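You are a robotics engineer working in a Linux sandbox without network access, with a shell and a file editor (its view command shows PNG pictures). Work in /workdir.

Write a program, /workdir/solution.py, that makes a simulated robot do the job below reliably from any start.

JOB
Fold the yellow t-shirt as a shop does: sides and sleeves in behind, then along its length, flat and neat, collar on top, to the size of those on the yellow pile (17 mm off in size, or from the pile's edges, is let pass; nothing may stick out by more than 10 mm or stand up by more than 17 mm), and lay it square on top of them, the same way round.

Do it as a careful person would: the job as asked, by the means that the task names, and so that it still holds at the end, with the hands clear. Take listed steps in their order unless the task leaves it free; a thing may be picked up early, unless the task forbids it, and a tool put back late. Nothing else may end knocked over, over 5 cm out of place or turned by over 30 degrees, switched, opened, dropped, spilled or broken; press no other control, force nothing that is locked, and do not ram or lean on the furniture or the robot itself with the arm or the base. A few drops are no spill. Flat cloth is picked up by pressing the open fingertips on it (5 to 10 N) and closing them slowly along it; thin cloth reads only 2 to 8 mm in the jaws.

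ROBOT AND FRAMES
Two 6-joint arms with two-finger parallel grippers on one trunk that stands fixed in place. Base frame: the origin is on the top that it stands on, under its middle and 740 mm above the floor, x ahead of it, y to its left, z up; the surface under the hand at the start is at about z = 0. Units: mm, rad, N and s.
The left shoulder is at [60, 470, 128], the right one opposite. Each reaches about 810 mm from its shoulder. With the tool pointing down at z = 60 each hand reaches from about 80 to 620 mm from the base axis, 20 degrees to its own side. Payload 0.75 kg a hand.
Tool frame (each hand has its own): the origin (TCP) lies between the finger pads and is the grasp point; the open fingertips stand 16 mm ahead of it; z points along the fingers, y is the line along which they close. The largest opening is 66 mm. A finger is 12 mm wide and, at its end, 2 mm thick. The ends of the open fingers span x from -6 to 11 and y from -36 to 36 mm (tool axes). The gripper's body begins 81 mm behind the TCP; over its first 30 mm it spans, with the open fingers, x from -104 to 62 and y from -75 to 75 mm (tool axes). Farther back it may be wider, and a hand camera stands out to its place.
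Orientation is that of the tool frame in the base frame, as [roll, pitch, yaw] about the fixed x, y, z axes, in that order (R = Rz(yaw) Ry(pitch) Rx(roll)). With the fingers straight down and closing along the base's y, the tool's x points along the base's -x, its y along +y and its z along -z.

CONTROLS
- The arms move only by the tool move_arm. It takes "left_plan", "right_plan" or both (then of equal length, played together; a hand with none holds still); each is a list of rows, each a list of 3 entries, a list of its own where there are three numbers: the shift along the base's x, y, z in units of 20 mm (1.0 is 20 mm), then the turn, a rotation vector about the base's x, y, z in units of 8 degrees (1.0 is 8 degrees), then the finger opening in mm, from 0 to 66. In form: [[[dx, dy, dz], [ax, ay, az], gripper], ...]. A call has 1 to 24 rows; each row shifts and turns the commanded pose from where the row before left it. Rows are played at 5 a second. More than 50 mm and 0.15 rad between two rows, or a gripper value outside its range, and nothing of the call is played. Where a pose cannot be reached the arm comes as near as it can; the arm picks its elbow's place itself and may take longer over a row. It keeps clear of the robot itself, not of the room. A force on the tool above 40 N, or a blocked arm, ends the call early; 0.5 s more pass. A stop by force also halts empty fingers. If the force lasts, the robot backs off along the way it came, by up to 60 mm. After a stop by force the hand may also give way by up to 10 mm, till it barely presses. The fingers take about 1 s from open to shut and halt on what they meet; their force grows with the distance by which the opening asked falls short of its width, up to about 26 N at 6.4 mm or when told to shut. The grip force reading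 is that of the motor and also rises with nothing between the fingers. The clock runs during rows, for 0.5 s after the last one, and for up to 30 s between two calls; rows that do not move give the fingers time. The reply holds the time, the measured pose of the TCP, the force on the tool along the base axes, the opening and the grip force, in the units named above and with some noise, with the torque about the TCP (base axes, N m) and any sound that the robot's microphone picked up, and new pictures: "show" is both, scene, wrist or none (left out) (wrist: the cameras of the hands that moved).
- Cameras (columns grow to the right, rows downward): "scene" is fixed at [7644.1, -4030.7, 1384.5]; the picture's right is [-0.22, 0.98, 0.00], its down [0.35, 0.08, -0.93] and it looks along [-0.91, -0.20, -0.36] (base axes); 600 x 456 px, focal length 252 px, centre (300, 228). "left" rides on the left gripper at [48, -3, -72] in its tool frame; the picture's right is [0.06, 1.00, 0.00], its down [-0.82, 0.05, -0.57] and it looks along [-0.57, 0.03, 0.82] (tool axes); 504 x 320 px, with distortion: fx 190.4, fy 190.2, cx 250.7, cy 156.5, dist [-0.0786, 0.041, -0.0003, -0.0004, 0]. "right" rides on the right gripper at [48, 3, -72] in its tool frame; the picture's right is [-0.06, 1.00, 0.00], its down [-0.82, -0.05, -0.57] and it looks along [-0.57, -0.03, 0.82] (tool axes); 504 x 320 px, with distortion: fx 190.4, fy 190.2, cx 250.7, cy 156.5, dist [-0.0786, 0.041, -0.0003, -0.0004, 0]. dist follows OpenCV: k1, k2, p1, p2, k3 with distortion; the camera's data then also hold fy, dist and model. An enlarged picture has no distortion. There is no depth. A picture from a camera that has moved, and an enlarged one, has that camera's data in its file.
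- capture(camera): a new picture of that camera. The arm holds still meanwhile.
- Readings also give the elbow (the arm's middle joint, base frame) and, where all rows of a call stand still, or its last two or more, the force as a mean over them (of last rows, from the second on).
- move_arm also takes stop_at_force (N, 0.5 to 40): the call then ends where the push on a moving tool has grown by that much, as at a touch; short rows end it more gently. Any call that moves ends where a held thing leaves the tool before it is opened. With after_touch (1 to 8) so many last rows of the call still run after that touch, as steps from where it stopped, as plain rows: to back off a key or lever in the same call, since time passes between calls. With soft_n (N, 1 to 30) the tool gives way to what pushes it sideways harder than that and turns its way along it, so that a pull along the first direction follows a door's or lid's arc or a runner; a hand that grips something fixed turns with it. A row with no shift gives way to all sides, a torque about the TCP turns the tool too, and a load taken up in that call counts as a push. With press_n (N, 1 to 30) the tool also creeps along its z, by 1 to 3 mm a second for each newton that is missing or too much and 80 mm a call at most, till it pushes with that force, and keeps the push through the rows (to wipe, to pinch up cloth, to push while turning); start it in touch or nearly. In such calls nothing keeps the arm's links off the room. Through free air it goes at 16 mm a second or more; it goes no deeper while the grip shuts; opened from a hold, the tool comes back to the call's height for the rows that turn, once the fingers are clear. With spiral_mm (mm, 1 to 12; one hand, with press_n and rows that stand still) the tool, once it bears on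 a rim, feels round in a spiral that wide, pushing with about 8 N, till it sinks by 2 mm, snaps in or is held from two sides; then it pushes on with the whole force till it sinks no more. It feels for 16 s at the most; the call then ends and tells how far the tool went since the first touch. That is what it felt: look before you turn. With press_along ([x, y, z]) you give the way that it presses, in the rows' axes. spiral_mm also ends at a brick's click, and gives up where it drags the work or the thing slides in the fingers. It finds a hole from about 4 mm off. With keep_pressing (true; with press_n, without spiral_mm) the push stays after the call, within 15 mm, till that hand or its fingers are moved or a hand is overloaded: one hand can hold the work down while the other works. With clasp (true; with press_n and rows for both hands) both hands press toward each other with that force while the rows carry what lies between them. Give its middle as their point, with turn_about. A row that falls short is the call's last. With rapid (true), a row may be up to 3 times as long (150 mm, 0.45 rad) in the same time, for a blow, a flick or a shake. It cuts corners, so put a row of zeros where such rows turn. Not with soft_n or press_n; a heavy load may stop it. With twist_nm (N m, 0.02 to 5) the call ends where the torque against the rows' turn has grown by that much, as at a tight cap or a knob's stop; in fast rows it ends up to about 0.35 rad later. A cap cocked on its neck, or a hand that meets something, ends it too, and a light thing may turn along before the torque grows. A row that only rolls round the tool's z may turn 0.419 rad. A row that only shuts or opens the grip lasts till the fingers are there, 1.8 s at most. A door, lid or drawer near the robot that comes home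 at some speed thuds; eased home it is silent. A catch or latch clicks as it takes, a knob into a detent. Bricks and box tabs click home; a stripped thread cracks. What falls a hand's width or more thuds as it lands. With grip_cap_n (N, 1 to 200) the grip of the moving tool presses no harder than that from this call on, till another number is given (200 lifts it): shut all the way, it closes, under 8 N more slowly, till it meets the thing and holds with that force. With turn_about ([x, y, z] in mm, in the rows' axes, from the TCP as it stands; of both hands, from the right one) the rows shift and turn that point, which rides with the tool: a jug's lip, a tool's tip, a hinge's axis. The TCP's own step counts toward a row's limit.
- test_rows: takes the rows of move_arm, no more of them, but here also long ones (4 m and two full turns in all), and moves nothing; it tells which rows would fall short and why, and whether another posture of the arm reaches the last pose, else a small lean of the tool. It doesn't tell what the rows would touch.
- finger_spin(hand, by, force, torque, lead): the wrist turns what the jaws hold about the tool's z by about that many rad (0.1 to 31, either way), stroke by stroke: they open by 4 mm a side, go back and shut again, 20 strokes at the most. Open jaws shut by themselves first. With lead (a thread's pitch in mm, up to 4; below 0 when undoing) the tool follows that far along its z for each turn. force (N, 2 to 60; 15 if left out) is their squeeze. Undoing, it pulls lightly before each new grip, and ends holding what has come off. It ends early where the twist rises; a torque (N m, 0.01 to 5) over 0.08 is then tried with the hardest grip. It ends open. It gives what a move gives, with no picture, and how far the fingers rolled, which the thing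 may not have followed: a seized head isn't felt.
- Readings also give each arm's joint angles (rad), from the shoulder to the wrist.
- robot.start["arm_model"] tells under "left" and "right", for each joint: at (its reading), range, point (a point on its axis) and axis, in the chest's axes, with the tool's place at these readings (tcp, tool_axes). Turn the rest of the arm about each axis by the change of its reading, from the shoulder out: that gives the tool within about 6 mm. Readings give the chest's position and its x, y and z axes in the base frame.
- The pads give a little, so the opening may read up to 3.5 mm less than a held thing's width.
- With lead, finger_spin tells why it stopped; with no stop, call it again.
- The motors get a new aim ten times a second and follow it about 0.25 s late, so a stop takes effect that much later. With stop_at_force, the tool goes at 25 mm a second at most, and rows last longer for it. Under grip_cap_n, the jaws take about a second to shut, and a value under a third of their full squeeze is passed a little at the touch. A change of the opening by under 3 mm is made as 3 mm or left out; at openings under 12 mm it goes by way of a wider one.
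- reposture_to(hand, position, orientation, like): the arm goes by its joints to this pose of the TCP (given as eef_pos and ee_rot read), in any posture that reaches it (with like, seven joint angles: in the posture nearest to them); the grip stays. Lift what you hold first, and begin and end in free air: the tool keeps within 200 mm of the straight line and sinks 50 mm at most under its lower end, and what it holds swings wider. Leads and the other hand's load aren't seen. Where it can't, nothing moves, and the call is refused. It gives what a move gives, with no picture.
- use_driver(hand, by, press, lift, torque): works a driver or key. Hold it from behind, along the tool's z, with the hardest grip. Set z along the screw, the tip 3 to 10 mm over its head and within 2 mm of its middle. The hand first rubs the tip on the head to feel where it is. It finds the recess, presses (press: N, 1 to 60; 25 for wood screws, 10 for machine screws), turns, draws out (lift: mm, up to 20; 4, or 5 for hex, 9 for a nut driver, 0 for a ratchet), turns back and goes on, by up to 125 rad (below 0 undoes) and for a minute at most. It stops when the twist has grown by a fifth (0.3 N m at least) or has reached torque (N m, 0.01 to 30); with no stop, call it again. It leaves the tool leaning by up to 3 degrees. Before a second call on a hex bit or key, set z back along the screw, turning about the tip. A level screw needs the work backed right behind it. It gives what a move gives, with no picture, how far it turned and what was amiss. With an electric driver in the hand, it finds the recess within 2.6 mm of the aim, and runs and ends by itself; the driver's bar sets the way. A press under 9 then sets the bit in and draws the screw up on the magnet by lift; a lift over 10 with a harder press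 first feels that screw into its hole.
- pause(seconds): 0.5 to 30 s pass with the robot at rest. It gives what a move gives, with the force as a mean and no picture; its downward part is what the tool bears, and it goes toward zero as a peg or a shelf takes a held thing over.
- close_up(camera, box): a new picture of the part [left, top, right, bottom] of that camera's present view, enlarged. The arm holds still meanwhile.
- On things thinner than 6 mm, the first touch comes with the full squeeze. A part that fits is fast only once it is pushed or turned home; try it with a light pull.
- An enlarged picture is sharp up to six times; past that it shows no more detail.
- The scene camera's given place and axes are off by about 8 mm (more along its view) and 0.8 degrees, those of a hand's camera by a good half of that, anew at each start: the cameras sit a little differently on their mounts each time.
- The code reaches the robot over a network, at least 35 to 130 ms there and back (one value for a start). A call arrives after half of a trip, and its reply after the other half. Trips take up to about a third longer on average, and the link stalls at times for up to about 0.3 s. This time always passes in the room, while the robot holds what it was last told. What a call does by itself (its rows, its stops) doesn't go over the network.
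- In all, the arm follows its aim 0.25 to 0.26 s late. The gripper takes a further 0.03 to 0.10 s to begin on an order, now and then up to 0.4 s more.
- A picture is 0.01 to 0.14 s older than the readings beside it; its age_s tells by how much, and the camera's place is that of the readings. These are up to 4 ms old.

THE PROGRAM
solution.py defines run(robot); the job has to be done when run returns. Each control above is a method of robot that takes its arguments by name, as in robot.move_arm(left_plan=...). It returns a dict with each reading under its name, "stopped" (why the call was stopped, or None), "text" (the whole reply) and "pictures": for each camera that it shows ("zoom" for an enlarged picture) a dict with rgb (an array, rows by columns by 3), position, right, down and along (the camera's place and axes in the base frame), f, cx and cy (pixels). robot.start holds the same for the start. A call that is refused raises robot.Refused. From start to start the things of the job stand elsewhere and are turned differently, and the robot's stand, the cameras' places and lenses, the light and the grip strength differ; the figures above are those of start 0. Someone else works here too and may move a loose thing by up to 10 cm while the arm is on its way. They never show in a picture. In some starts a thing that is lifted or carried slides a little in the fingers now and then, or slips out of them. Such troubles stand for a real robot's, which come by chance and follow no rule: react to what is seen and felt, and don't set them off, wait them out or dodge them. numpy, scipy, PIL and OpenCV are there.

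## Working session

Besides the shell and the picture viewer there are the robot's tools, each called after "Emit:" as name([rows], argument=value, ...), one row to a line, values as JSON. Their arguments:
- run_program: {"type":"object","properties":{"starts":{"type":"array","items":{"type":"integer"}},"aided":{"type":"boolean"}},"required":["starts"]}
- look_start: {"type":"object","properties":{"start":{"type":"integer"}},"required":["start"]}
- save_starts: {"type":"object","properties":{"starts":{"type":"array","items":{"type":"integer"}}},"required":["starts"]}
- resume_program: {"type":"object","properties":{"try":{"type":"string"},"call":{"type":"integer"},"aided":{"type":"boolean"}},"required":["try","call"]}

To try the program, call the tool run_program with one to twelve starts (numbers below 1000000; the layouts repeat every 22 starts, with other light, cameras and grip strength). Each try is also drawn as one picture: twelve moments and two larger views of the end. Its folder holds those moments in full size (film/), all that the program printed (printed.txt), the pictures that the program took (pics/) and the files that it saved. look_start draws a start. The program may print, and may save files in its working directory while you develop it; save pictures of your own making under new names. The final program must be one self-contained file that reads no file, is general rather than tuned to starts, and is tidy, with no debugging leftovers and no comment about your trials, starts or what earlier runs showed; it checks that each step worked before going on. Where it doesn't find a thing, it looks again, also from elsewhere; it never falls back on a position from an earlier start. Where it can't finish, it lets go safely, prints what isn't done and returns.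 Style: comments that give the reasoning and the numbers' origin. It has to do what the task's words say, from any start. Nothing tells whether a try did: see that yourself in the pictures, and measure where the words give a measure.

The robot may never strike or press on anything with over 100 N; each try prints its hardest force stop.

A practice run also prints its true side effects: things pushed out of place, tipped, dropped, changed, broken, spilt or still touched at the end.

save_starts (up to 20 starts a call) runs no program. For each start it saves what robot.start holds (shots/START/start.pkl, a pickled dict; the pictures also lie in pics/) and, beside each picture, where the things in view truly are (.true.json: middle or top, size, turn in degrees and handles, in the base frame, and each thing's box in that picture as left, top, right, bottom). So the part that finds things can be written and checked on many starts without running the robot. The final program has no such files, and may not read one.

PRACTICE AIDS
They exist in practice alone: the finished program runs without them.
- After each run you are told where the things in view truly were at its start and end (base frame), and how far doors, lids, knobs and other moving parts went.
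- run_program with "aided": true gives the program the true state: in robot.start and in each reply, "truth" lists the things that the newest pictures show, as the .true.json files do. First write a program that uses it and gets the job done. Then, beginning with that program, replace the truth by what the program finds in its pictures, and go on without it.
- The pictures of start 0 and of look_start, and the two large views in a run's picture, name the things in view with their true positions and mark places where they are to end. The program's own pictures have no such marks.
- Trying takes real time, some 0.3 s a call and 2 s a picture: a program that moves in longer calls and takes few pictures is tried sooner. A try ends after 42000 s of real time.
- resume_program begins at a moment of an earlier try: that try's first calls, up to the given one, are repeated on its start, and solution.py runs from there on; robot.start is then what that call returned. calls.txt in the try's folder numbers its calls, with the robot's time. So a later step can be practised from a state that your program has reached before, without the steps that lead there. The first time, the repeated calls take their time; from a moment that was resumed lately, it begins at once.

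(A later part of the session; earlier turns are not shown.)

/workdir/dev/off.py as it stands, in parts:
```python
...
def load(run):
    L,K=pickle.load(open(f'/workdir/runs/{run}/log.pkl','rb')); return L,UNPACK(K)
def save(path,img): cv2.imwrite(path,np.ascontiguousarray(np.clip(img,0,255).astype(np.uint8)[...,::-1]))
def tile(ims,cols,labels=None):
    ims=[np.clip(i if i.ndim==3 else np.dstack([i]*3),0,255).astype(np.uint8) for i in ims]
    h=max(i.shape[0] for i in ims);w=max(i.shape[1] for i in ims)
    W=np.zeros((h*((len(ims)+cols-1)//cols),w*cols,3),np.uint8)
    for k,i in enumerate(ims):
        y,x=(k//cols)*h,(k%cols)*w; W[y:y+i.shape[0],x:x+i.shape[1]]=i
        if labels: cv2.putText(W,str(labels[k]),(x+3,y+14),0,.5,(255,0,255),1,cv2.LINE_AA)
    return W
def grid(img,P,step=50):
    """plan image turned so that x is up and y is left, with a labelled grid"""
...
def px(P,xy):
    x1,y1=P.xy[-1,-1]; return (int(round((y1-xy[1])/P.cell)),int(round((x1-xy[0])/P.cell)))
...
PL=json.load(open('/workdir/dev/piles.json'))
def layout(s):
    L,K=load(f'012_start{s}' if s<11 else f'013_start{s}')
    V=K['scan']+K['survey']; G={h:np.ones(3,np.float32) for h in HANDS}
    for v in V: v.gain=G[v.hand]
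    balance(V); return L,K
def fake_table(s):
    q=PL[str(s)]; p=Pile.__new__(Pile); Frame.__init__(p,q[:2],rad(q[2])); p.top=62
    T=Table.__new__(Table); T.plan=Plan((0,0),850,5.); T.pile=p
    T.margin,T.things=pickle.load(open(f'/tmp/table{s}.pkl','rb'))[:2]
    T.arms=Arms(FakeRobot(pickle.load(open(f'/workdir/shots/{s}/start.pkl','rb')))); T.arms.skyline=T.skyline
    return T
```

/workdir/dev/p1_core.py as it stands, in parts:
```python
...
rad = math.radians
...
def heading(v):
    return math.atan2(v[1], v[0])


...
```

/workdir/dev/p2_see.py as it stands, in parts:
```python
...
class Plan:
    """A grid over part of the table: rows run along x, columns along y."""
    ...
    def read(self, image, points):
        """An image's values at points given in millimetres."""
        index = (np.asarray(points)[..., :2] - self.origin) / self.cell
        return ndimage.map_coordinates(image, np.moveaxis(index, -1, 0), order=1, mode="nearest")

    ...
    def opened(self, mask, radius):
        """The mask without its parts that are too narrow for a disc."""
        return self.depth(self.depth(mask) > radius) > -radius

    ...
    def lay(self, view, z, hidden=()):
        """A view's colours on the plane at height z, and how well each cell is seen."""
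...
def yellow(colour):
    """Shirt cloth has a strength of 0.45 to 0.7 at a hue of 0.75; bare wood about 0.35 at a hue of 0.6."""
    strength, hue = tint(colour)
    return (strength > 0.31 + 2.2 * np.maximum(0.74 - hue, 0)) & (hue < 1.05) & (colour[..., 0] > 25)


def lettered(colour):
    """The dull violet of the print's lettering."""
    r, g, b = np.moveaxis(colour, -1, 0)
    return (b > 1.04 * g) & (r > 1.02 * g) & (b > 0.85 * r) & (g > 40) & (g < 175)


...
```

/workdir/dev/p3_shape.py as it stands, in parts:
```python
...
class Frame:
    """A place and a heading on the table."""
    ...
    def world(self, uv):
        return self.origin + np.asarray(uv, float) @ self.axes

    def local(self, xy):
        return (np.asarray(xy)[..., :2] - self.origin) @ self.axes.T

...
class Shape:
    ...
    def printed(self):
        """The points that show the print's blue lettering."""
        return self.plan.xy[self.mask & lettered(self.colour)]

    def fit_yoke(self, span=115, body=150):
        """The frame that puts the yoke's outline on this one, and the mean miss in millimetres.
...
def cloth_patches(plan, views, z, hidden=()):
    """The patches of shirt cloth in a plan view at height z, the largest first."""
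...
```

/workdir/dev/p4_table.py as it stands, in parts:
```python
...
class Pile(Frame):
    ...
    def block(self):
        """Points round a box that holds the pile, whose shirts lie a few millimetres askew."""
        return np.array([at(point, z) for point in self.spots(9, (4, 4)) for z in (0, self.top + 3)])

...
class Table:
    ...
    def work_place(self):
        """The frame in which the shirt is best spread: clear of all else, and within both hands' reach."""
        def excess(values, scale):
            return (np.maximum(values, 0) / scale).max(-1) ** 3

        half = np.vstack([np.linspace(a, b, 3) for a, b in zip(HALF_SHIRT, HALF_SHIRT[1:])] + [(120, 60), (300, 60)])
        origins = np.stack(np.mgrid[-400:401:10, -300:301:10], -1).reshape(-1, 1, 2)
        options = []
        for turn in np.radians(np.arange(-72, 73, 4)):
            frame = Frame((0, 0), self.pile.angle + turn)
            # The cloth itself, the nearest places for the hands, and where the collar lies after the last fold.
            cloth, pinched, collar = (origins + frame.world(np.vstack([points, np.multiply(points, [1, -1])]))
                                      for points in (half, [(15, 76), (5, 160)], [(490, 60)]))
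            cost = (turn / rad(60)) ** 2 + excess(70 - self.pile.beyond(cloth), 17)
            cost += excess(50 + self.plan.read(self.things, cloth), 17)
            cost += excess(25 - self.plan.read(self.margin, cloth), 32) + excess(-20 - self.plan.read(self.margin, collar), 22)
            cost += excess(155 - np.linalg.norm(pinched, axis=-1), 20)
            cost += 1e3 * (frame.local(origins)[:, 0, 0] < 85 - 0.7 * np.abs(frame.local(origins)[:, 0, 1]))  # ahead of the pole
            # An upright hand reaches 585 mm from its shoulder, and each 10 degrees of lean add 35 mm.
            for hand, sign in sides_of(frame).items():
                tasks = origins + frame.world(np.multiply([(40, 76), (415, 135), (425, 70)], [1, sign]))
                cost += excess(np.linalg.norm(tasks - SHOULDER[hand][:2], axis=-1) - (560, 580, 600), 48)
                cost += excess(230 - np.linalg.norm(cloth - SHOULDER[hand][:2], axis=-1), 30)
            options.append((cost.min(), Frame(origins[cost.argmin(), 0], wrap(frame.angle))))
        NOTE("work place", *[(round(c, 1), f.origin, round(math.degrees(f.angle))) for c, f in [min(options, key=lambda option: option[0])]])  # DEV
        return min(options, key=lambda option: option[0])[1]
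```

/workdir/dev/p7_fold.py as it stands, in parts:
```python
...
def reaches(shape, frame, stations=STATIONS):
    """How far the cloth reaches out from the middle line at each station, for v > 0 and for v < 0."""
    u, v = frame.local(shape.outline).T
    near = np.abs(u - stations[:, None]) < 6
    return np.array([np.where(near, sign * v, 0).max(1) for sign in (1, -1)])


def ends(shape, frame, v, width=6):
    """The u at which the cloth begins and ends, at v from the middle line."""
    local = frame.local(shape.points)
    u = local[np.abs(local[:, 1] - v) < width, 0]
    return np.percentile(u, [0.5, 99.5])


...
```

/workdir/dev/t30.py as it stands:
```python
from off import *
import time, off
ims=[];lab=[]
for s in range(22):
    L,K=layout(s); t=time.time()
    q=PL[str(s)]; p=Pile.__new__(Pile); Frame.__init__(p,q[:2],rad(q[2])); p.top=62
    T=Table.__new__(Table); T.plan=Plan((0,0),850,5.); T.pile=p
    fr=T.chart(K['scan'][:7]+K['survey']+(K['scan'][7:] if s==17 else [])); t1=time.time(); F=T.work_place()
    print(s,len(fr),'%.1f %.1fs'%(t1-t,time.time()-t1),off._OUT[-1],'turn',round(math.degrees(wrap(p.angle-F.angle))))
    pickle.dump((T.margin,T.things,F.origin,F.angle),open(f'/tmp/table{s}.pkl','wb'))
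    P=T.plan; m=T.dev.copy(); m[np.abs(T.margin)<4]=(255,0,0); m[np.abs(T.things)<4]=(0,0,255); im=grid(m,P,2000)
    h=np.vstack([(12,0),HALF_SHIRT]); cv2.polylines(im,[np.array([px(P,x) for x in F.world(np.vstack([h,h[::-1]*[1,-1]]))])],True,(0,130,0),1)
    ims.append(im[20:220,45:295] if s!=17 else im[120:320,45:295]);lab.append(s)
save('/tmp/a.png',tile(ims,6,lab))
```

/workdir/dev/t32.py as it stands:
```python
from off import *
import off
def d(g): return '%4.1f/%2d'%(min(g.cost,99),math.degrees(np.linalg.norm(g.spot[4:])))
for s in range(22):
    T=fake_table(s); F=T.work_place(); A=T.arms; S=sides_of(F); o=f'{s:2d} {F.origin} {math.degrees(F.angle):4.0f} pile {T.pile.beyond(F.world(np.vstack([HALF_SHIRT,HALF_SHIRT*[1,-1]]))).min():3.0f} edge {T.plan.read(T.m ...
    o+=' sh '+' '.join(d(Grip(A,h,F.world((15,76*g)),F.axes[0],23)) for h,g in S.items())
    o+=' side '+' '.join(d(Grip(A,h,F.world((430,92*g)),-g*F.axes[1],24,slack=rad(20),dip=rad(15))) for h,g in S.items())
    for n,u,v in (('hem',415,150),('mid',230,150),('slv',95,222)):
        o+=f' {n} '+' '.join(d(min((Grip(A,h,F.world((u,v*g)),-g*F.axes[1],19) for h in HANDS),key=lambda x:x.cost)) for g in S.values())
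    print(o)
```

View /tmp/a.png

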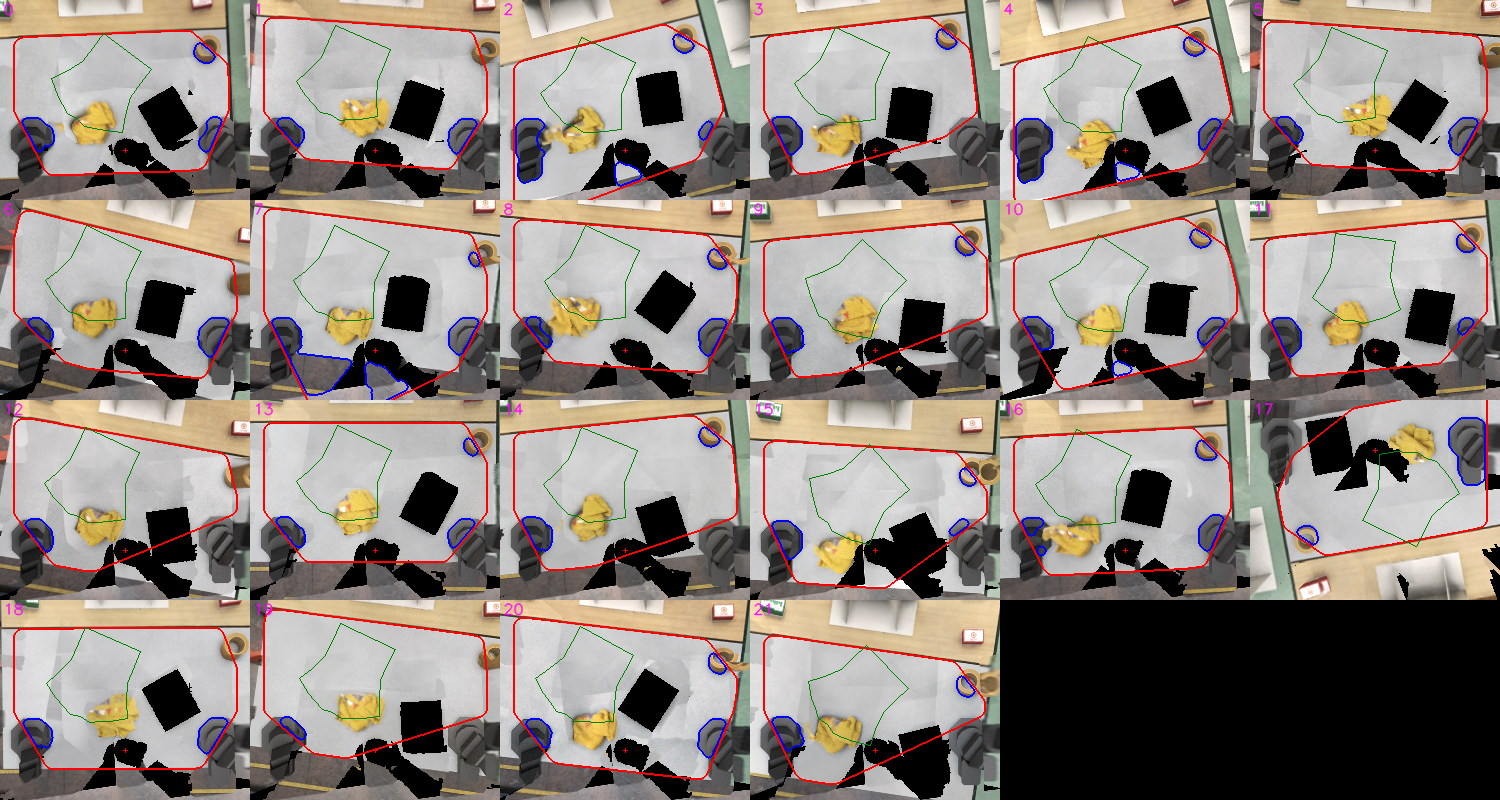

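```bash
cd /workdir/dev; python3 - <<'E'
s=open('p4_table.py').read()
s=s.replace("[(15, 76), (5, 160)], [(490, 60)]","[(15, 76), (85, 215)], [(490, 60)]").replace("(560, 580, 600), 48)","(535, 580, 600), 48)")
s=s.replace("cost += excess(155 - np.linalg.norm(pinched, axis=-1), 20)","cost += excess(160 - np.linalg.norm(pinched, axis=-1), 20) + excess(125 - np.linalg.norm(cloth, axis=-1), 20)")
open('p4_table.py','w').write(s)
E
python3 t32.py;python3 t30.py >/dev/null
```

```text
 0 [120. 210.]  -17 pile  56 edge   2 sh  0.4/ 6  0.1/11 side  0.0/14  1.0/25 hem  0.0/ 6  0.5/ 6 mid  0.0/ 6  0.3/ 6 slv  0.0/ 6  0.5/ 6
 1 [150. 200.]  -19 pile  55 edge  41 sh  0.6/11  0.1/11 side  0.2/18  1.0/25 hem  0.1/11  0.5/ 6 mid  0.0/ 6  0.2/ 6 slv  0.0/ 6  0.4/ 6
 2 [ 90. 190.]  -12 pile  45 edge -22 sh  0.1/ 6  0.0/ 6 side  0.2/18  1.0/25 hem  0.2/11  0.6/11 mid  0.0/ 6  0.3/ 6 slv  0.0/ 6  0.6/ 6
 3 [150. 220.]  -20 pile  49 edge   7 sh  0.6/11  0.1/11 side  0.1/18  1.1/25 hem  0.1/11  0.6/11 mid  0.0/ 6  0.2/ 6 slv  0.0/ 6  0.4/ 6
 4 [ 90. 190.]  -13 pile  48 edge -28 sh  0.1/ 6  0.0/ 6 side  0.3/18  1.0/25 hem  0.5/20  0.4/ 6 mid  0.0/ 6  0.3/ 6 slv  0.0/ 6  0.6/ 6
 5 [140. 220.]  -18 pile  50 edge  32 sh  0.6/11  0.1/11 side  0.1/14  1.5/31 hem  0.0/ 6  0.6/11 mid  0.0/ 6  0.2/ 6 slv  0.0/ 6  0.4/ 6
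 6 [160. 220.]  -21 pile  49 edge  17 sh  0.9/11  0.1/11 side  0.1/18  1.1/25 hem  0.1/11  0.6/11 mid  0.0/ 6  0.2/ 6 slv  0.0/ 6  0.4/ 6
 7 [170. 240.]  -21 pile  46 edge  48 sh  1.0/20  0.5/20 side  0.1/18  1.9/31 hem  0.1/11  1.1/20 mid  0.0/ 6  0.2/ 6 slv  0.0/ 6  0.4/ 6
 8 [160. 230.]  -20 pile  53 edge  17 sh  1.0/20  0.5/20 side  0.1/18  1.7/31 hem  0.1/11  0.8/11 mid  0.0/ 6  0.2/ 6 slv  0.0/ 6  0.4/ 6
 9 [120. 170.]  -19 pile  66 edge   7 sh  0.3/11  0.0/ 6 side  0.2/18  0.5/14 hem  0.0/ 6  0.5/ 6 mid  0.0/ 6  0.3/ 6 slv  0.0/ 6  0.5/ 6
10 [120. 190.]  -18 pile  58 edge -24 sh  0.4/ 6  0.1/11 side  0.2/18  0.6/18 hem  0.1/11  0.5/ 6 mid  0.0/ 6  0.3/ 6 slv  0.0/ 6  0.5/ 6
11 [130. 170.]  -20 pile  98 edge  12 sh  0.4/11  0.0/ 6 side  0.2/18  0.5/14 hem  0.1/11  0.5/ 6 mid  0.0/ 6  0.2/ 6 slv  0.0/ 6  0.4/ 6
12 [140. 190.]  -20 pile  65 edge  12 sh  0.5/ 6  0.1/11 side  0.2/18  0.6/18 hem  0.1/11  0.5/ 6 mid  0.0/ 6  0.2/ 6 slv  0.0/ 6  0.4/ 6
13 [130. 170.]  -20 pile  64 edge  52 sh  0.4/11  0.0/ 6 side  0.2/18  0.5/14 hem  0.1/11  0.5/ 6 mid  0.0/ 6  0.2/ 6 slv  0.0/ 6  0.4/ 6
14 [140. 220.]  -18 pile  52 edge  22 sh  0.6/11  0.1/11 side  0.1/14  1.5/31 hem  0.0/ 6  0.6/11 mid  0.0/ 6  0.2/ 6 slv  0.0/ 6  0.4/ 6
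15 [100. 180.]  -12 pile  44 edge -19 sh  0.1/ 6  0.0/ 6 side  0.2/18  0.9/25 hem  0.2/11  0.6/11 mid  0.0/ 6  0.3/ 6 slv  0.0/ 6  0.6/ 6
16 [150. 290.]  -25 pile  40 edge -21 sh  1.7/30  1.4/28 side  0.1/18  2.0/31 hem  0.1/11  0.9/20 mid  0.0/ 6  0.2/ 6 slv  0.1/ 6  0.4/ 6
17 [-90. 150.] -170 pile  27 edge -17 sh  0.5/ 6  5.8/35 side  0.6/25  3.6/43 hem  1.5/28  1.5/28 mid  0.0/ 6  0.5/ 6 slv  0.0/ 6  0.7/11
18 [130. 190.]  -19 pile  58 edge  27 sh  0.5/ 6  0.1/11 side  0.2/18  0.6/18 hem  0.0/ 6  0.5/ 6 mid  0.0/ 6  0.2/ 6 slv  0.0/ 6  0.5/ 6
19 [140. 170.]  -21 pile  65 edge  65 sh  0.5/ 6  0.0/ 6 side  0.3/18  0.5/14 hem  0.1/11  0.5/ 6 mid  0.0/ 6  0.2/ 6 slv  0.0/ 6  0.4/ 6
20 [170. 300.]  -29 pile  36 edge  13 sh  2.6/30  1.6/35 side  0.1/18  1.8/31 hem  0.1/11  0.6/20 mid  0.0/ 6  0.1/ 6 slv  0.1/ 6  0.3/ 6
21 [ 90. 180.]  -14 pile  87 edge  -7 sh  0.1/ 6  0.0/ 6 side  0.2/14  0.6/18 hem  0.0/ 6  0.4/ 6 mid  0.0/ 6  0.3/ 6 slv  0.0/ 6  0.6/ 6
```

```bash
cd /workdir/dev; cat > t33.py <<'E'
from off import *
def far_ends(shirt, inset=17):
    plan = shirt.plan
    rim = plan.xy[np.abs(shirt.depth - inset) < plan.cell / 2][::2]
    letters = shirt.printed()
    shy = np.maximum(0, 70 - np.linalg.norm(rim - np.median(letters, axis=0), axis=1)) if len(letters) > 20 else np.zeros(len(rim))
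    worth = np.linalg.norm(rim[:, None] - rim, axis=2) - shy[:, None] - shy
    i, j = np.unravel_index(worth.argmax(), worth.shape)
    return rim[i], rim[j]
ims=[];lab=[]
for s in range(22):
    L,K=layout(s); T=fake_table(s)
    t=[x for c,a,r in L for x in r.get('truth') or [] if x['name']=='yellow t-shirt']
    if not t: continue
    t=t[-1]; c=np.array(t['own_corners'])[:,:2]; H=Frame(t['centre'][:2],heading(c[2]-c[3])+rad(9.8))
    P=Plan(PL[str(s)][3:],150,1.25)
    V=K['scan']; best=max(V,key=lambda v:P.lay(v,15,[T.pile.block()])[1].mean())
    S=cloth_patches(P,[best],12,[T.pile.block()])[0]
    a,b=sorted(far_ends(S),key=lambda p:H.local(p)[0])
    print(s,round(math.degrees(H.angle)),H.local(a).round(),H.local(b).round(),round(S.area),len(S.printed()),a.round(),b.round())
    im=grid(S.colour,P,1000)
    for p in (a,b): cv2.circle(im,px(P,p),5,(255,0,0),2)
    for p in ((108-195,108-89),(290-195,58-89)): cv2.circle(im,px(P,H.world(p)),5,(0,160,0),2)
    ims.append(im);lab.append(s)
save('/tmp/a.png',tile(ims,6,lab))
E
python3 t33.py
```

```text
0 -12 [-93.  46.] [ 78. -61.] 29347 65 [ 56. 218.] [201.  77.]
1 -46 [-95.  42.] [80. -9.] 23222 31 [139. 144.] [224. -18.]
2 1 [-48.  92.] [ 13. -75.] 27512 236 [ 61. 299.] [126. 133.]
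3 -26 [-50.  83.] [ 84. -61.] 22864 74 [ 66. 269.] [124.  82.]
4 9 [-35. 116.] [ 11. -89.] 28961 0 [ -9. 258.] [70. 63.]
5 -19 [-97.  45.] [ 89. -24.] 24628 111 [ 98. 100.] [251. -25.]
6 -38 [-43. 108.] [ 20. -86.] 28873 0 [204. 257.] [132.  66.]
7 -53 [-99.  44.] [ 95. -30.] 28608 25 [108. 232.] [167.  33.]
8 -50 [-83.  58.] [ 93. -45.] 31703 147 [167. 334.] [201. 133.]
9 8 [-100.   43.] [ 86. -38.] 30861 16 [ 56. 126.] [251.  71.]
10 -19 [-32. 113.] [ 18. -86.] 30084 0 [132. 238.] [113.  34.]
11 -8 [-32. 114.] [ 16. -87.] 30725 0 [124. 258.] [143.  52.]
12 -57 [-98.  42.] [ 93. -29.] 27423 29 [110. 230.] [154.  31.]
13 0 [-99.  42.] [ 89. -34.] 31223 0 [ 96. 132.] [284.  55.]
14 6 [-97.  48.] [ 71. -58.] 28231 70 [ 67. 206.] [244. 118.]
15 -34 [-108.   37.] [ 88. -36.] 26091 0 [-60. 252.] [62. 82.]
16 -26 [-95.  45.] [ 76. -56.] 20481 129 [  7. 308.] [116. 142.]
17 148 [-41.  97.] [ 17. -88.] 24080 83 [   4. -283.] [ 52. -95.]
18 -10 [-97.  46.] [ 93. -30.] 27858 44 [ 86. 106.] [260.  -2.]
19 -47 [-91.  47.] [ 93. -31.] 28405 48 [166. 169.] [236. -19.]
20 -38 [-101.   44.] [ 73. -60.] 26397 65 [ 67. 246.] [138.  56.]
21 -52 [-97.  52.] [ 83. -46.] 26894 75 [ 71. 287.] [105.  84.]
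```

View /tmp/a.png

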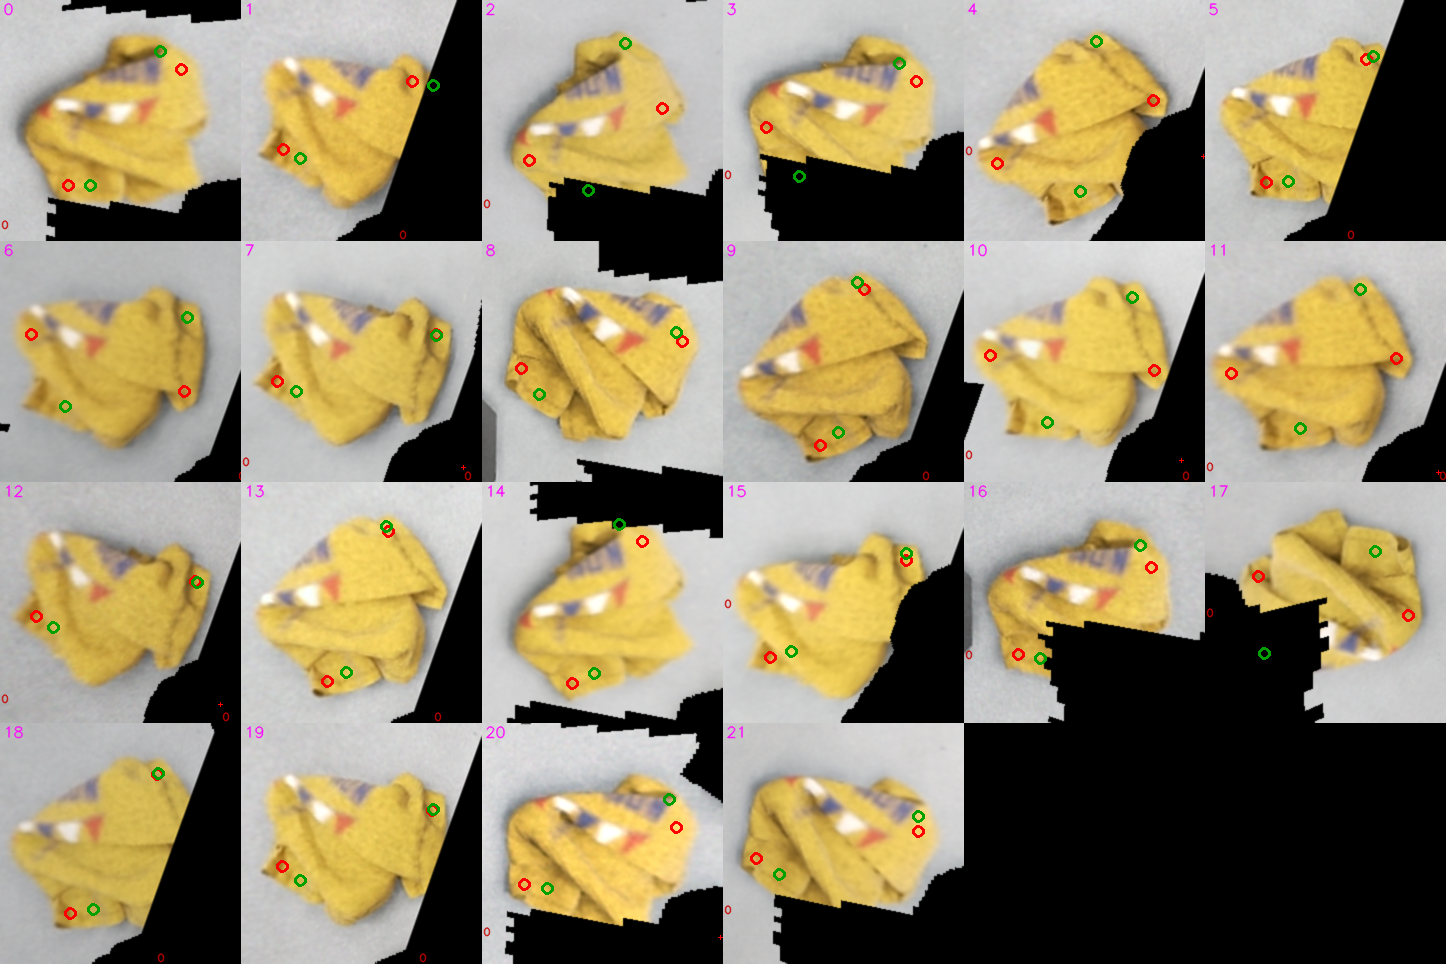

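```bash
cd /workdir/dev; python3 - <<'E'
s=open('p3_shape.py').read()
s=s.replace('''        """The points that show the print's blue lettering."""
        return self.plan.xy[self.mask & lettered(self.colour)]''','''        """The points that show the print."""
        return self.plan.xy[self.plan.opened((self.depth > 3) & ~yellow(self.colour) & (self.colour.max(2) > 70), 2.5)]''')
open('p3_shape.py','w').write(s)
E
cat > t34.py <<'E'
from off import *
for R in ('016','017','018'):
  for d in sorted(glob.glob(f'/workdir/runs/{R}_start*')):
    try: L,K=load(os.path.basename(d))
    except Exception as e: continue
    for key in ('one','two','two0','two1'):
        if not K.get(key) or (key=='one' and R!='018'): continue
        pile=Frame((229,-265),rad(-28)); box=[np.array([[*pile.world((a*125,b*105)),z] for a in (-1,1) for b in (-1,1) for z in (0,66)])]
        S=cloth_patches(Plan((350,110),np.array([300,320]),1.5),K[key],5,box)[0]; y,m=S.fit_yoke(); r=reaches(S,y); T=K[key+'_T']
        print(d[14:],key,'miss %.1f area %d ink %d'%(m,S.area/1000,len(S.printed())*2.25),'slv',r[:,3:12].max(1).round(),'waist',r[:,18:24].mean(1).round(),'hem',r[:,-5:-2].mean(1).round(),'len',[int(ends(S,y,v)[1]) if m<3 else 0 for v in (-90,0,90)],T['lies_open'],T['top_z'])
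E
python3 t34.py 2>&1 | sed 's/\. / /g; s/\.\]/]/g; s/_start/:/'
```

```text
018:101 one miss 3.9 area 94 ink 69 slv [ 93 205] waist [ 91 223] hem [ 0 69] len [0, 0, 0] 0.66 47.0
018:101 two0 miss 0.5 area 136 ink 0 slv [210 206] waist [171 146] hem [180 134] len [431, 425, 423] 0.92 33.0
018:123 one miss 3.6 area 88 ink 0 slv [257 139] waist [236   8] hem [0 0] len [0, 0, 0] 0.63 44.0
018:123 two0 miss 0.9 area 121 ink 0 slv [167 202] waist [133 159] hem [111 157] len [415, 424, 430] 0.82 28.0
018:13 one miss 3.6 area 90 ink 29 slv [139 166] waist [172 160] hem [0 0] len [0, 0, 0] 0.64 44.0
018:13 two0 miss 1.7 area 126 ink 0 slv [236 163] waist [171 135] hem [174 126] len [416, 418, 412] 0.86 32.0
018:145 one miss 3.4 area 96 ink 0 slv [293 131] waist [249   9] hem [0 0] len [0, 0, 0] 0.67 39.0
018:145 two0 miss 0.8 area 141 ink 0 slv [245 223] waist [159 157] hem [154 161] len [428, 431, 426] 0.96 29.0
018:167 one miss 3.6 area 93 ink 29 slv [279 142] waist [251  18] hem [0 0] len [0, 0, 0] 0.65 36.0
018:167 two0 miss 0.7 area 137 ink 0 slv [212 192] waist [172 146] hem [183 138] len [429, 428, 426] 0.93 33.0
018:189 one miss 3.2 area 95 ink 49 slv [289 104] waist [260   7] hem [0 0] len [0, 0, 0] 0.66 40.0
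018:189 two0 miss 2.8 area 129 ink 0 slv [230 163] waist [178 138] hem [191 123] len [427, 413, 405] 0.87 34.0
018:189 two1 miss 0.6 area 131 ink 0 slv [206 177] waist [153 162] hem [153 167] len [413, 415, 422] 0.88 30.0
018:211 one miss 3.3 area 94 ink 0 slv [287 102] waist [263  14] hem [0 0] len [0, 0, 0] 0.66 40.0
018:211 two0 miss 0.8 area 136 ink 0 slv [201 203] waist [153 158] hem [151 161] len [428, 431, 433] 0.92 29.0
018:233 one miss 3.6 area 90 ink 49 slv [267 136] waist [238  18] hem [0 0] len [0, 0, 0] 0.64 43.0
018:233 two0 miss 0.6 area 139 ink 0 slv [217 235] waist [164 154] hem [158 153] len [424, 425, 429] 0.94 20.0
018:255 one miss 3.8 area 94 ink 0 slv [285 148] waist [235  12] hem [0 0] len [0, 0, 0] 0.66 42.0
018:255 two0 miss 0.8 area 136 ink 0 slv [201 220] waist [163 150] hem [168 147] len [428, 427, 424] 0.92 27.0
018:35 one miss 3.3 area 97 ink 0 slv [286 112] waist [270  11] hem [0 0] len [0, 0, 0] 0.67 39.0
018:35 two0 miss 3.1 area 128 ink 0 slv [200 186] waist [165 143] hem [173 138] len [0, 0, 0] 0.86 35.0
018:35 two1 miss 1.9 area 128 ink 0 slv [168 203] waist [139 172] hem [130 187] len [405, 414, 427] 0.87 34.0
018:57 one miss 3.3 area 94 ink 0 slv [285 117] waist [255   9] hem [0 0] len [0, 0, 0] 0.66 41.0
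018:57 two0 miss 2.0 area 130 ink 0 slv [245 129] waist [204 163] hem [116 118] len [389, 428, 462] 0.88 29.0
018:79 one miss 3.6 area 93 ink 40 slv [251 114] waist [163 127] hem [44  0] len [0, 0, 0] 0.66 40.0
018:79 two0 miss 0.9 area 136 ink 0 slv [207 187] waist [161 156] hem [159 150] len [426, 425, 431] 0.92 42.0
```

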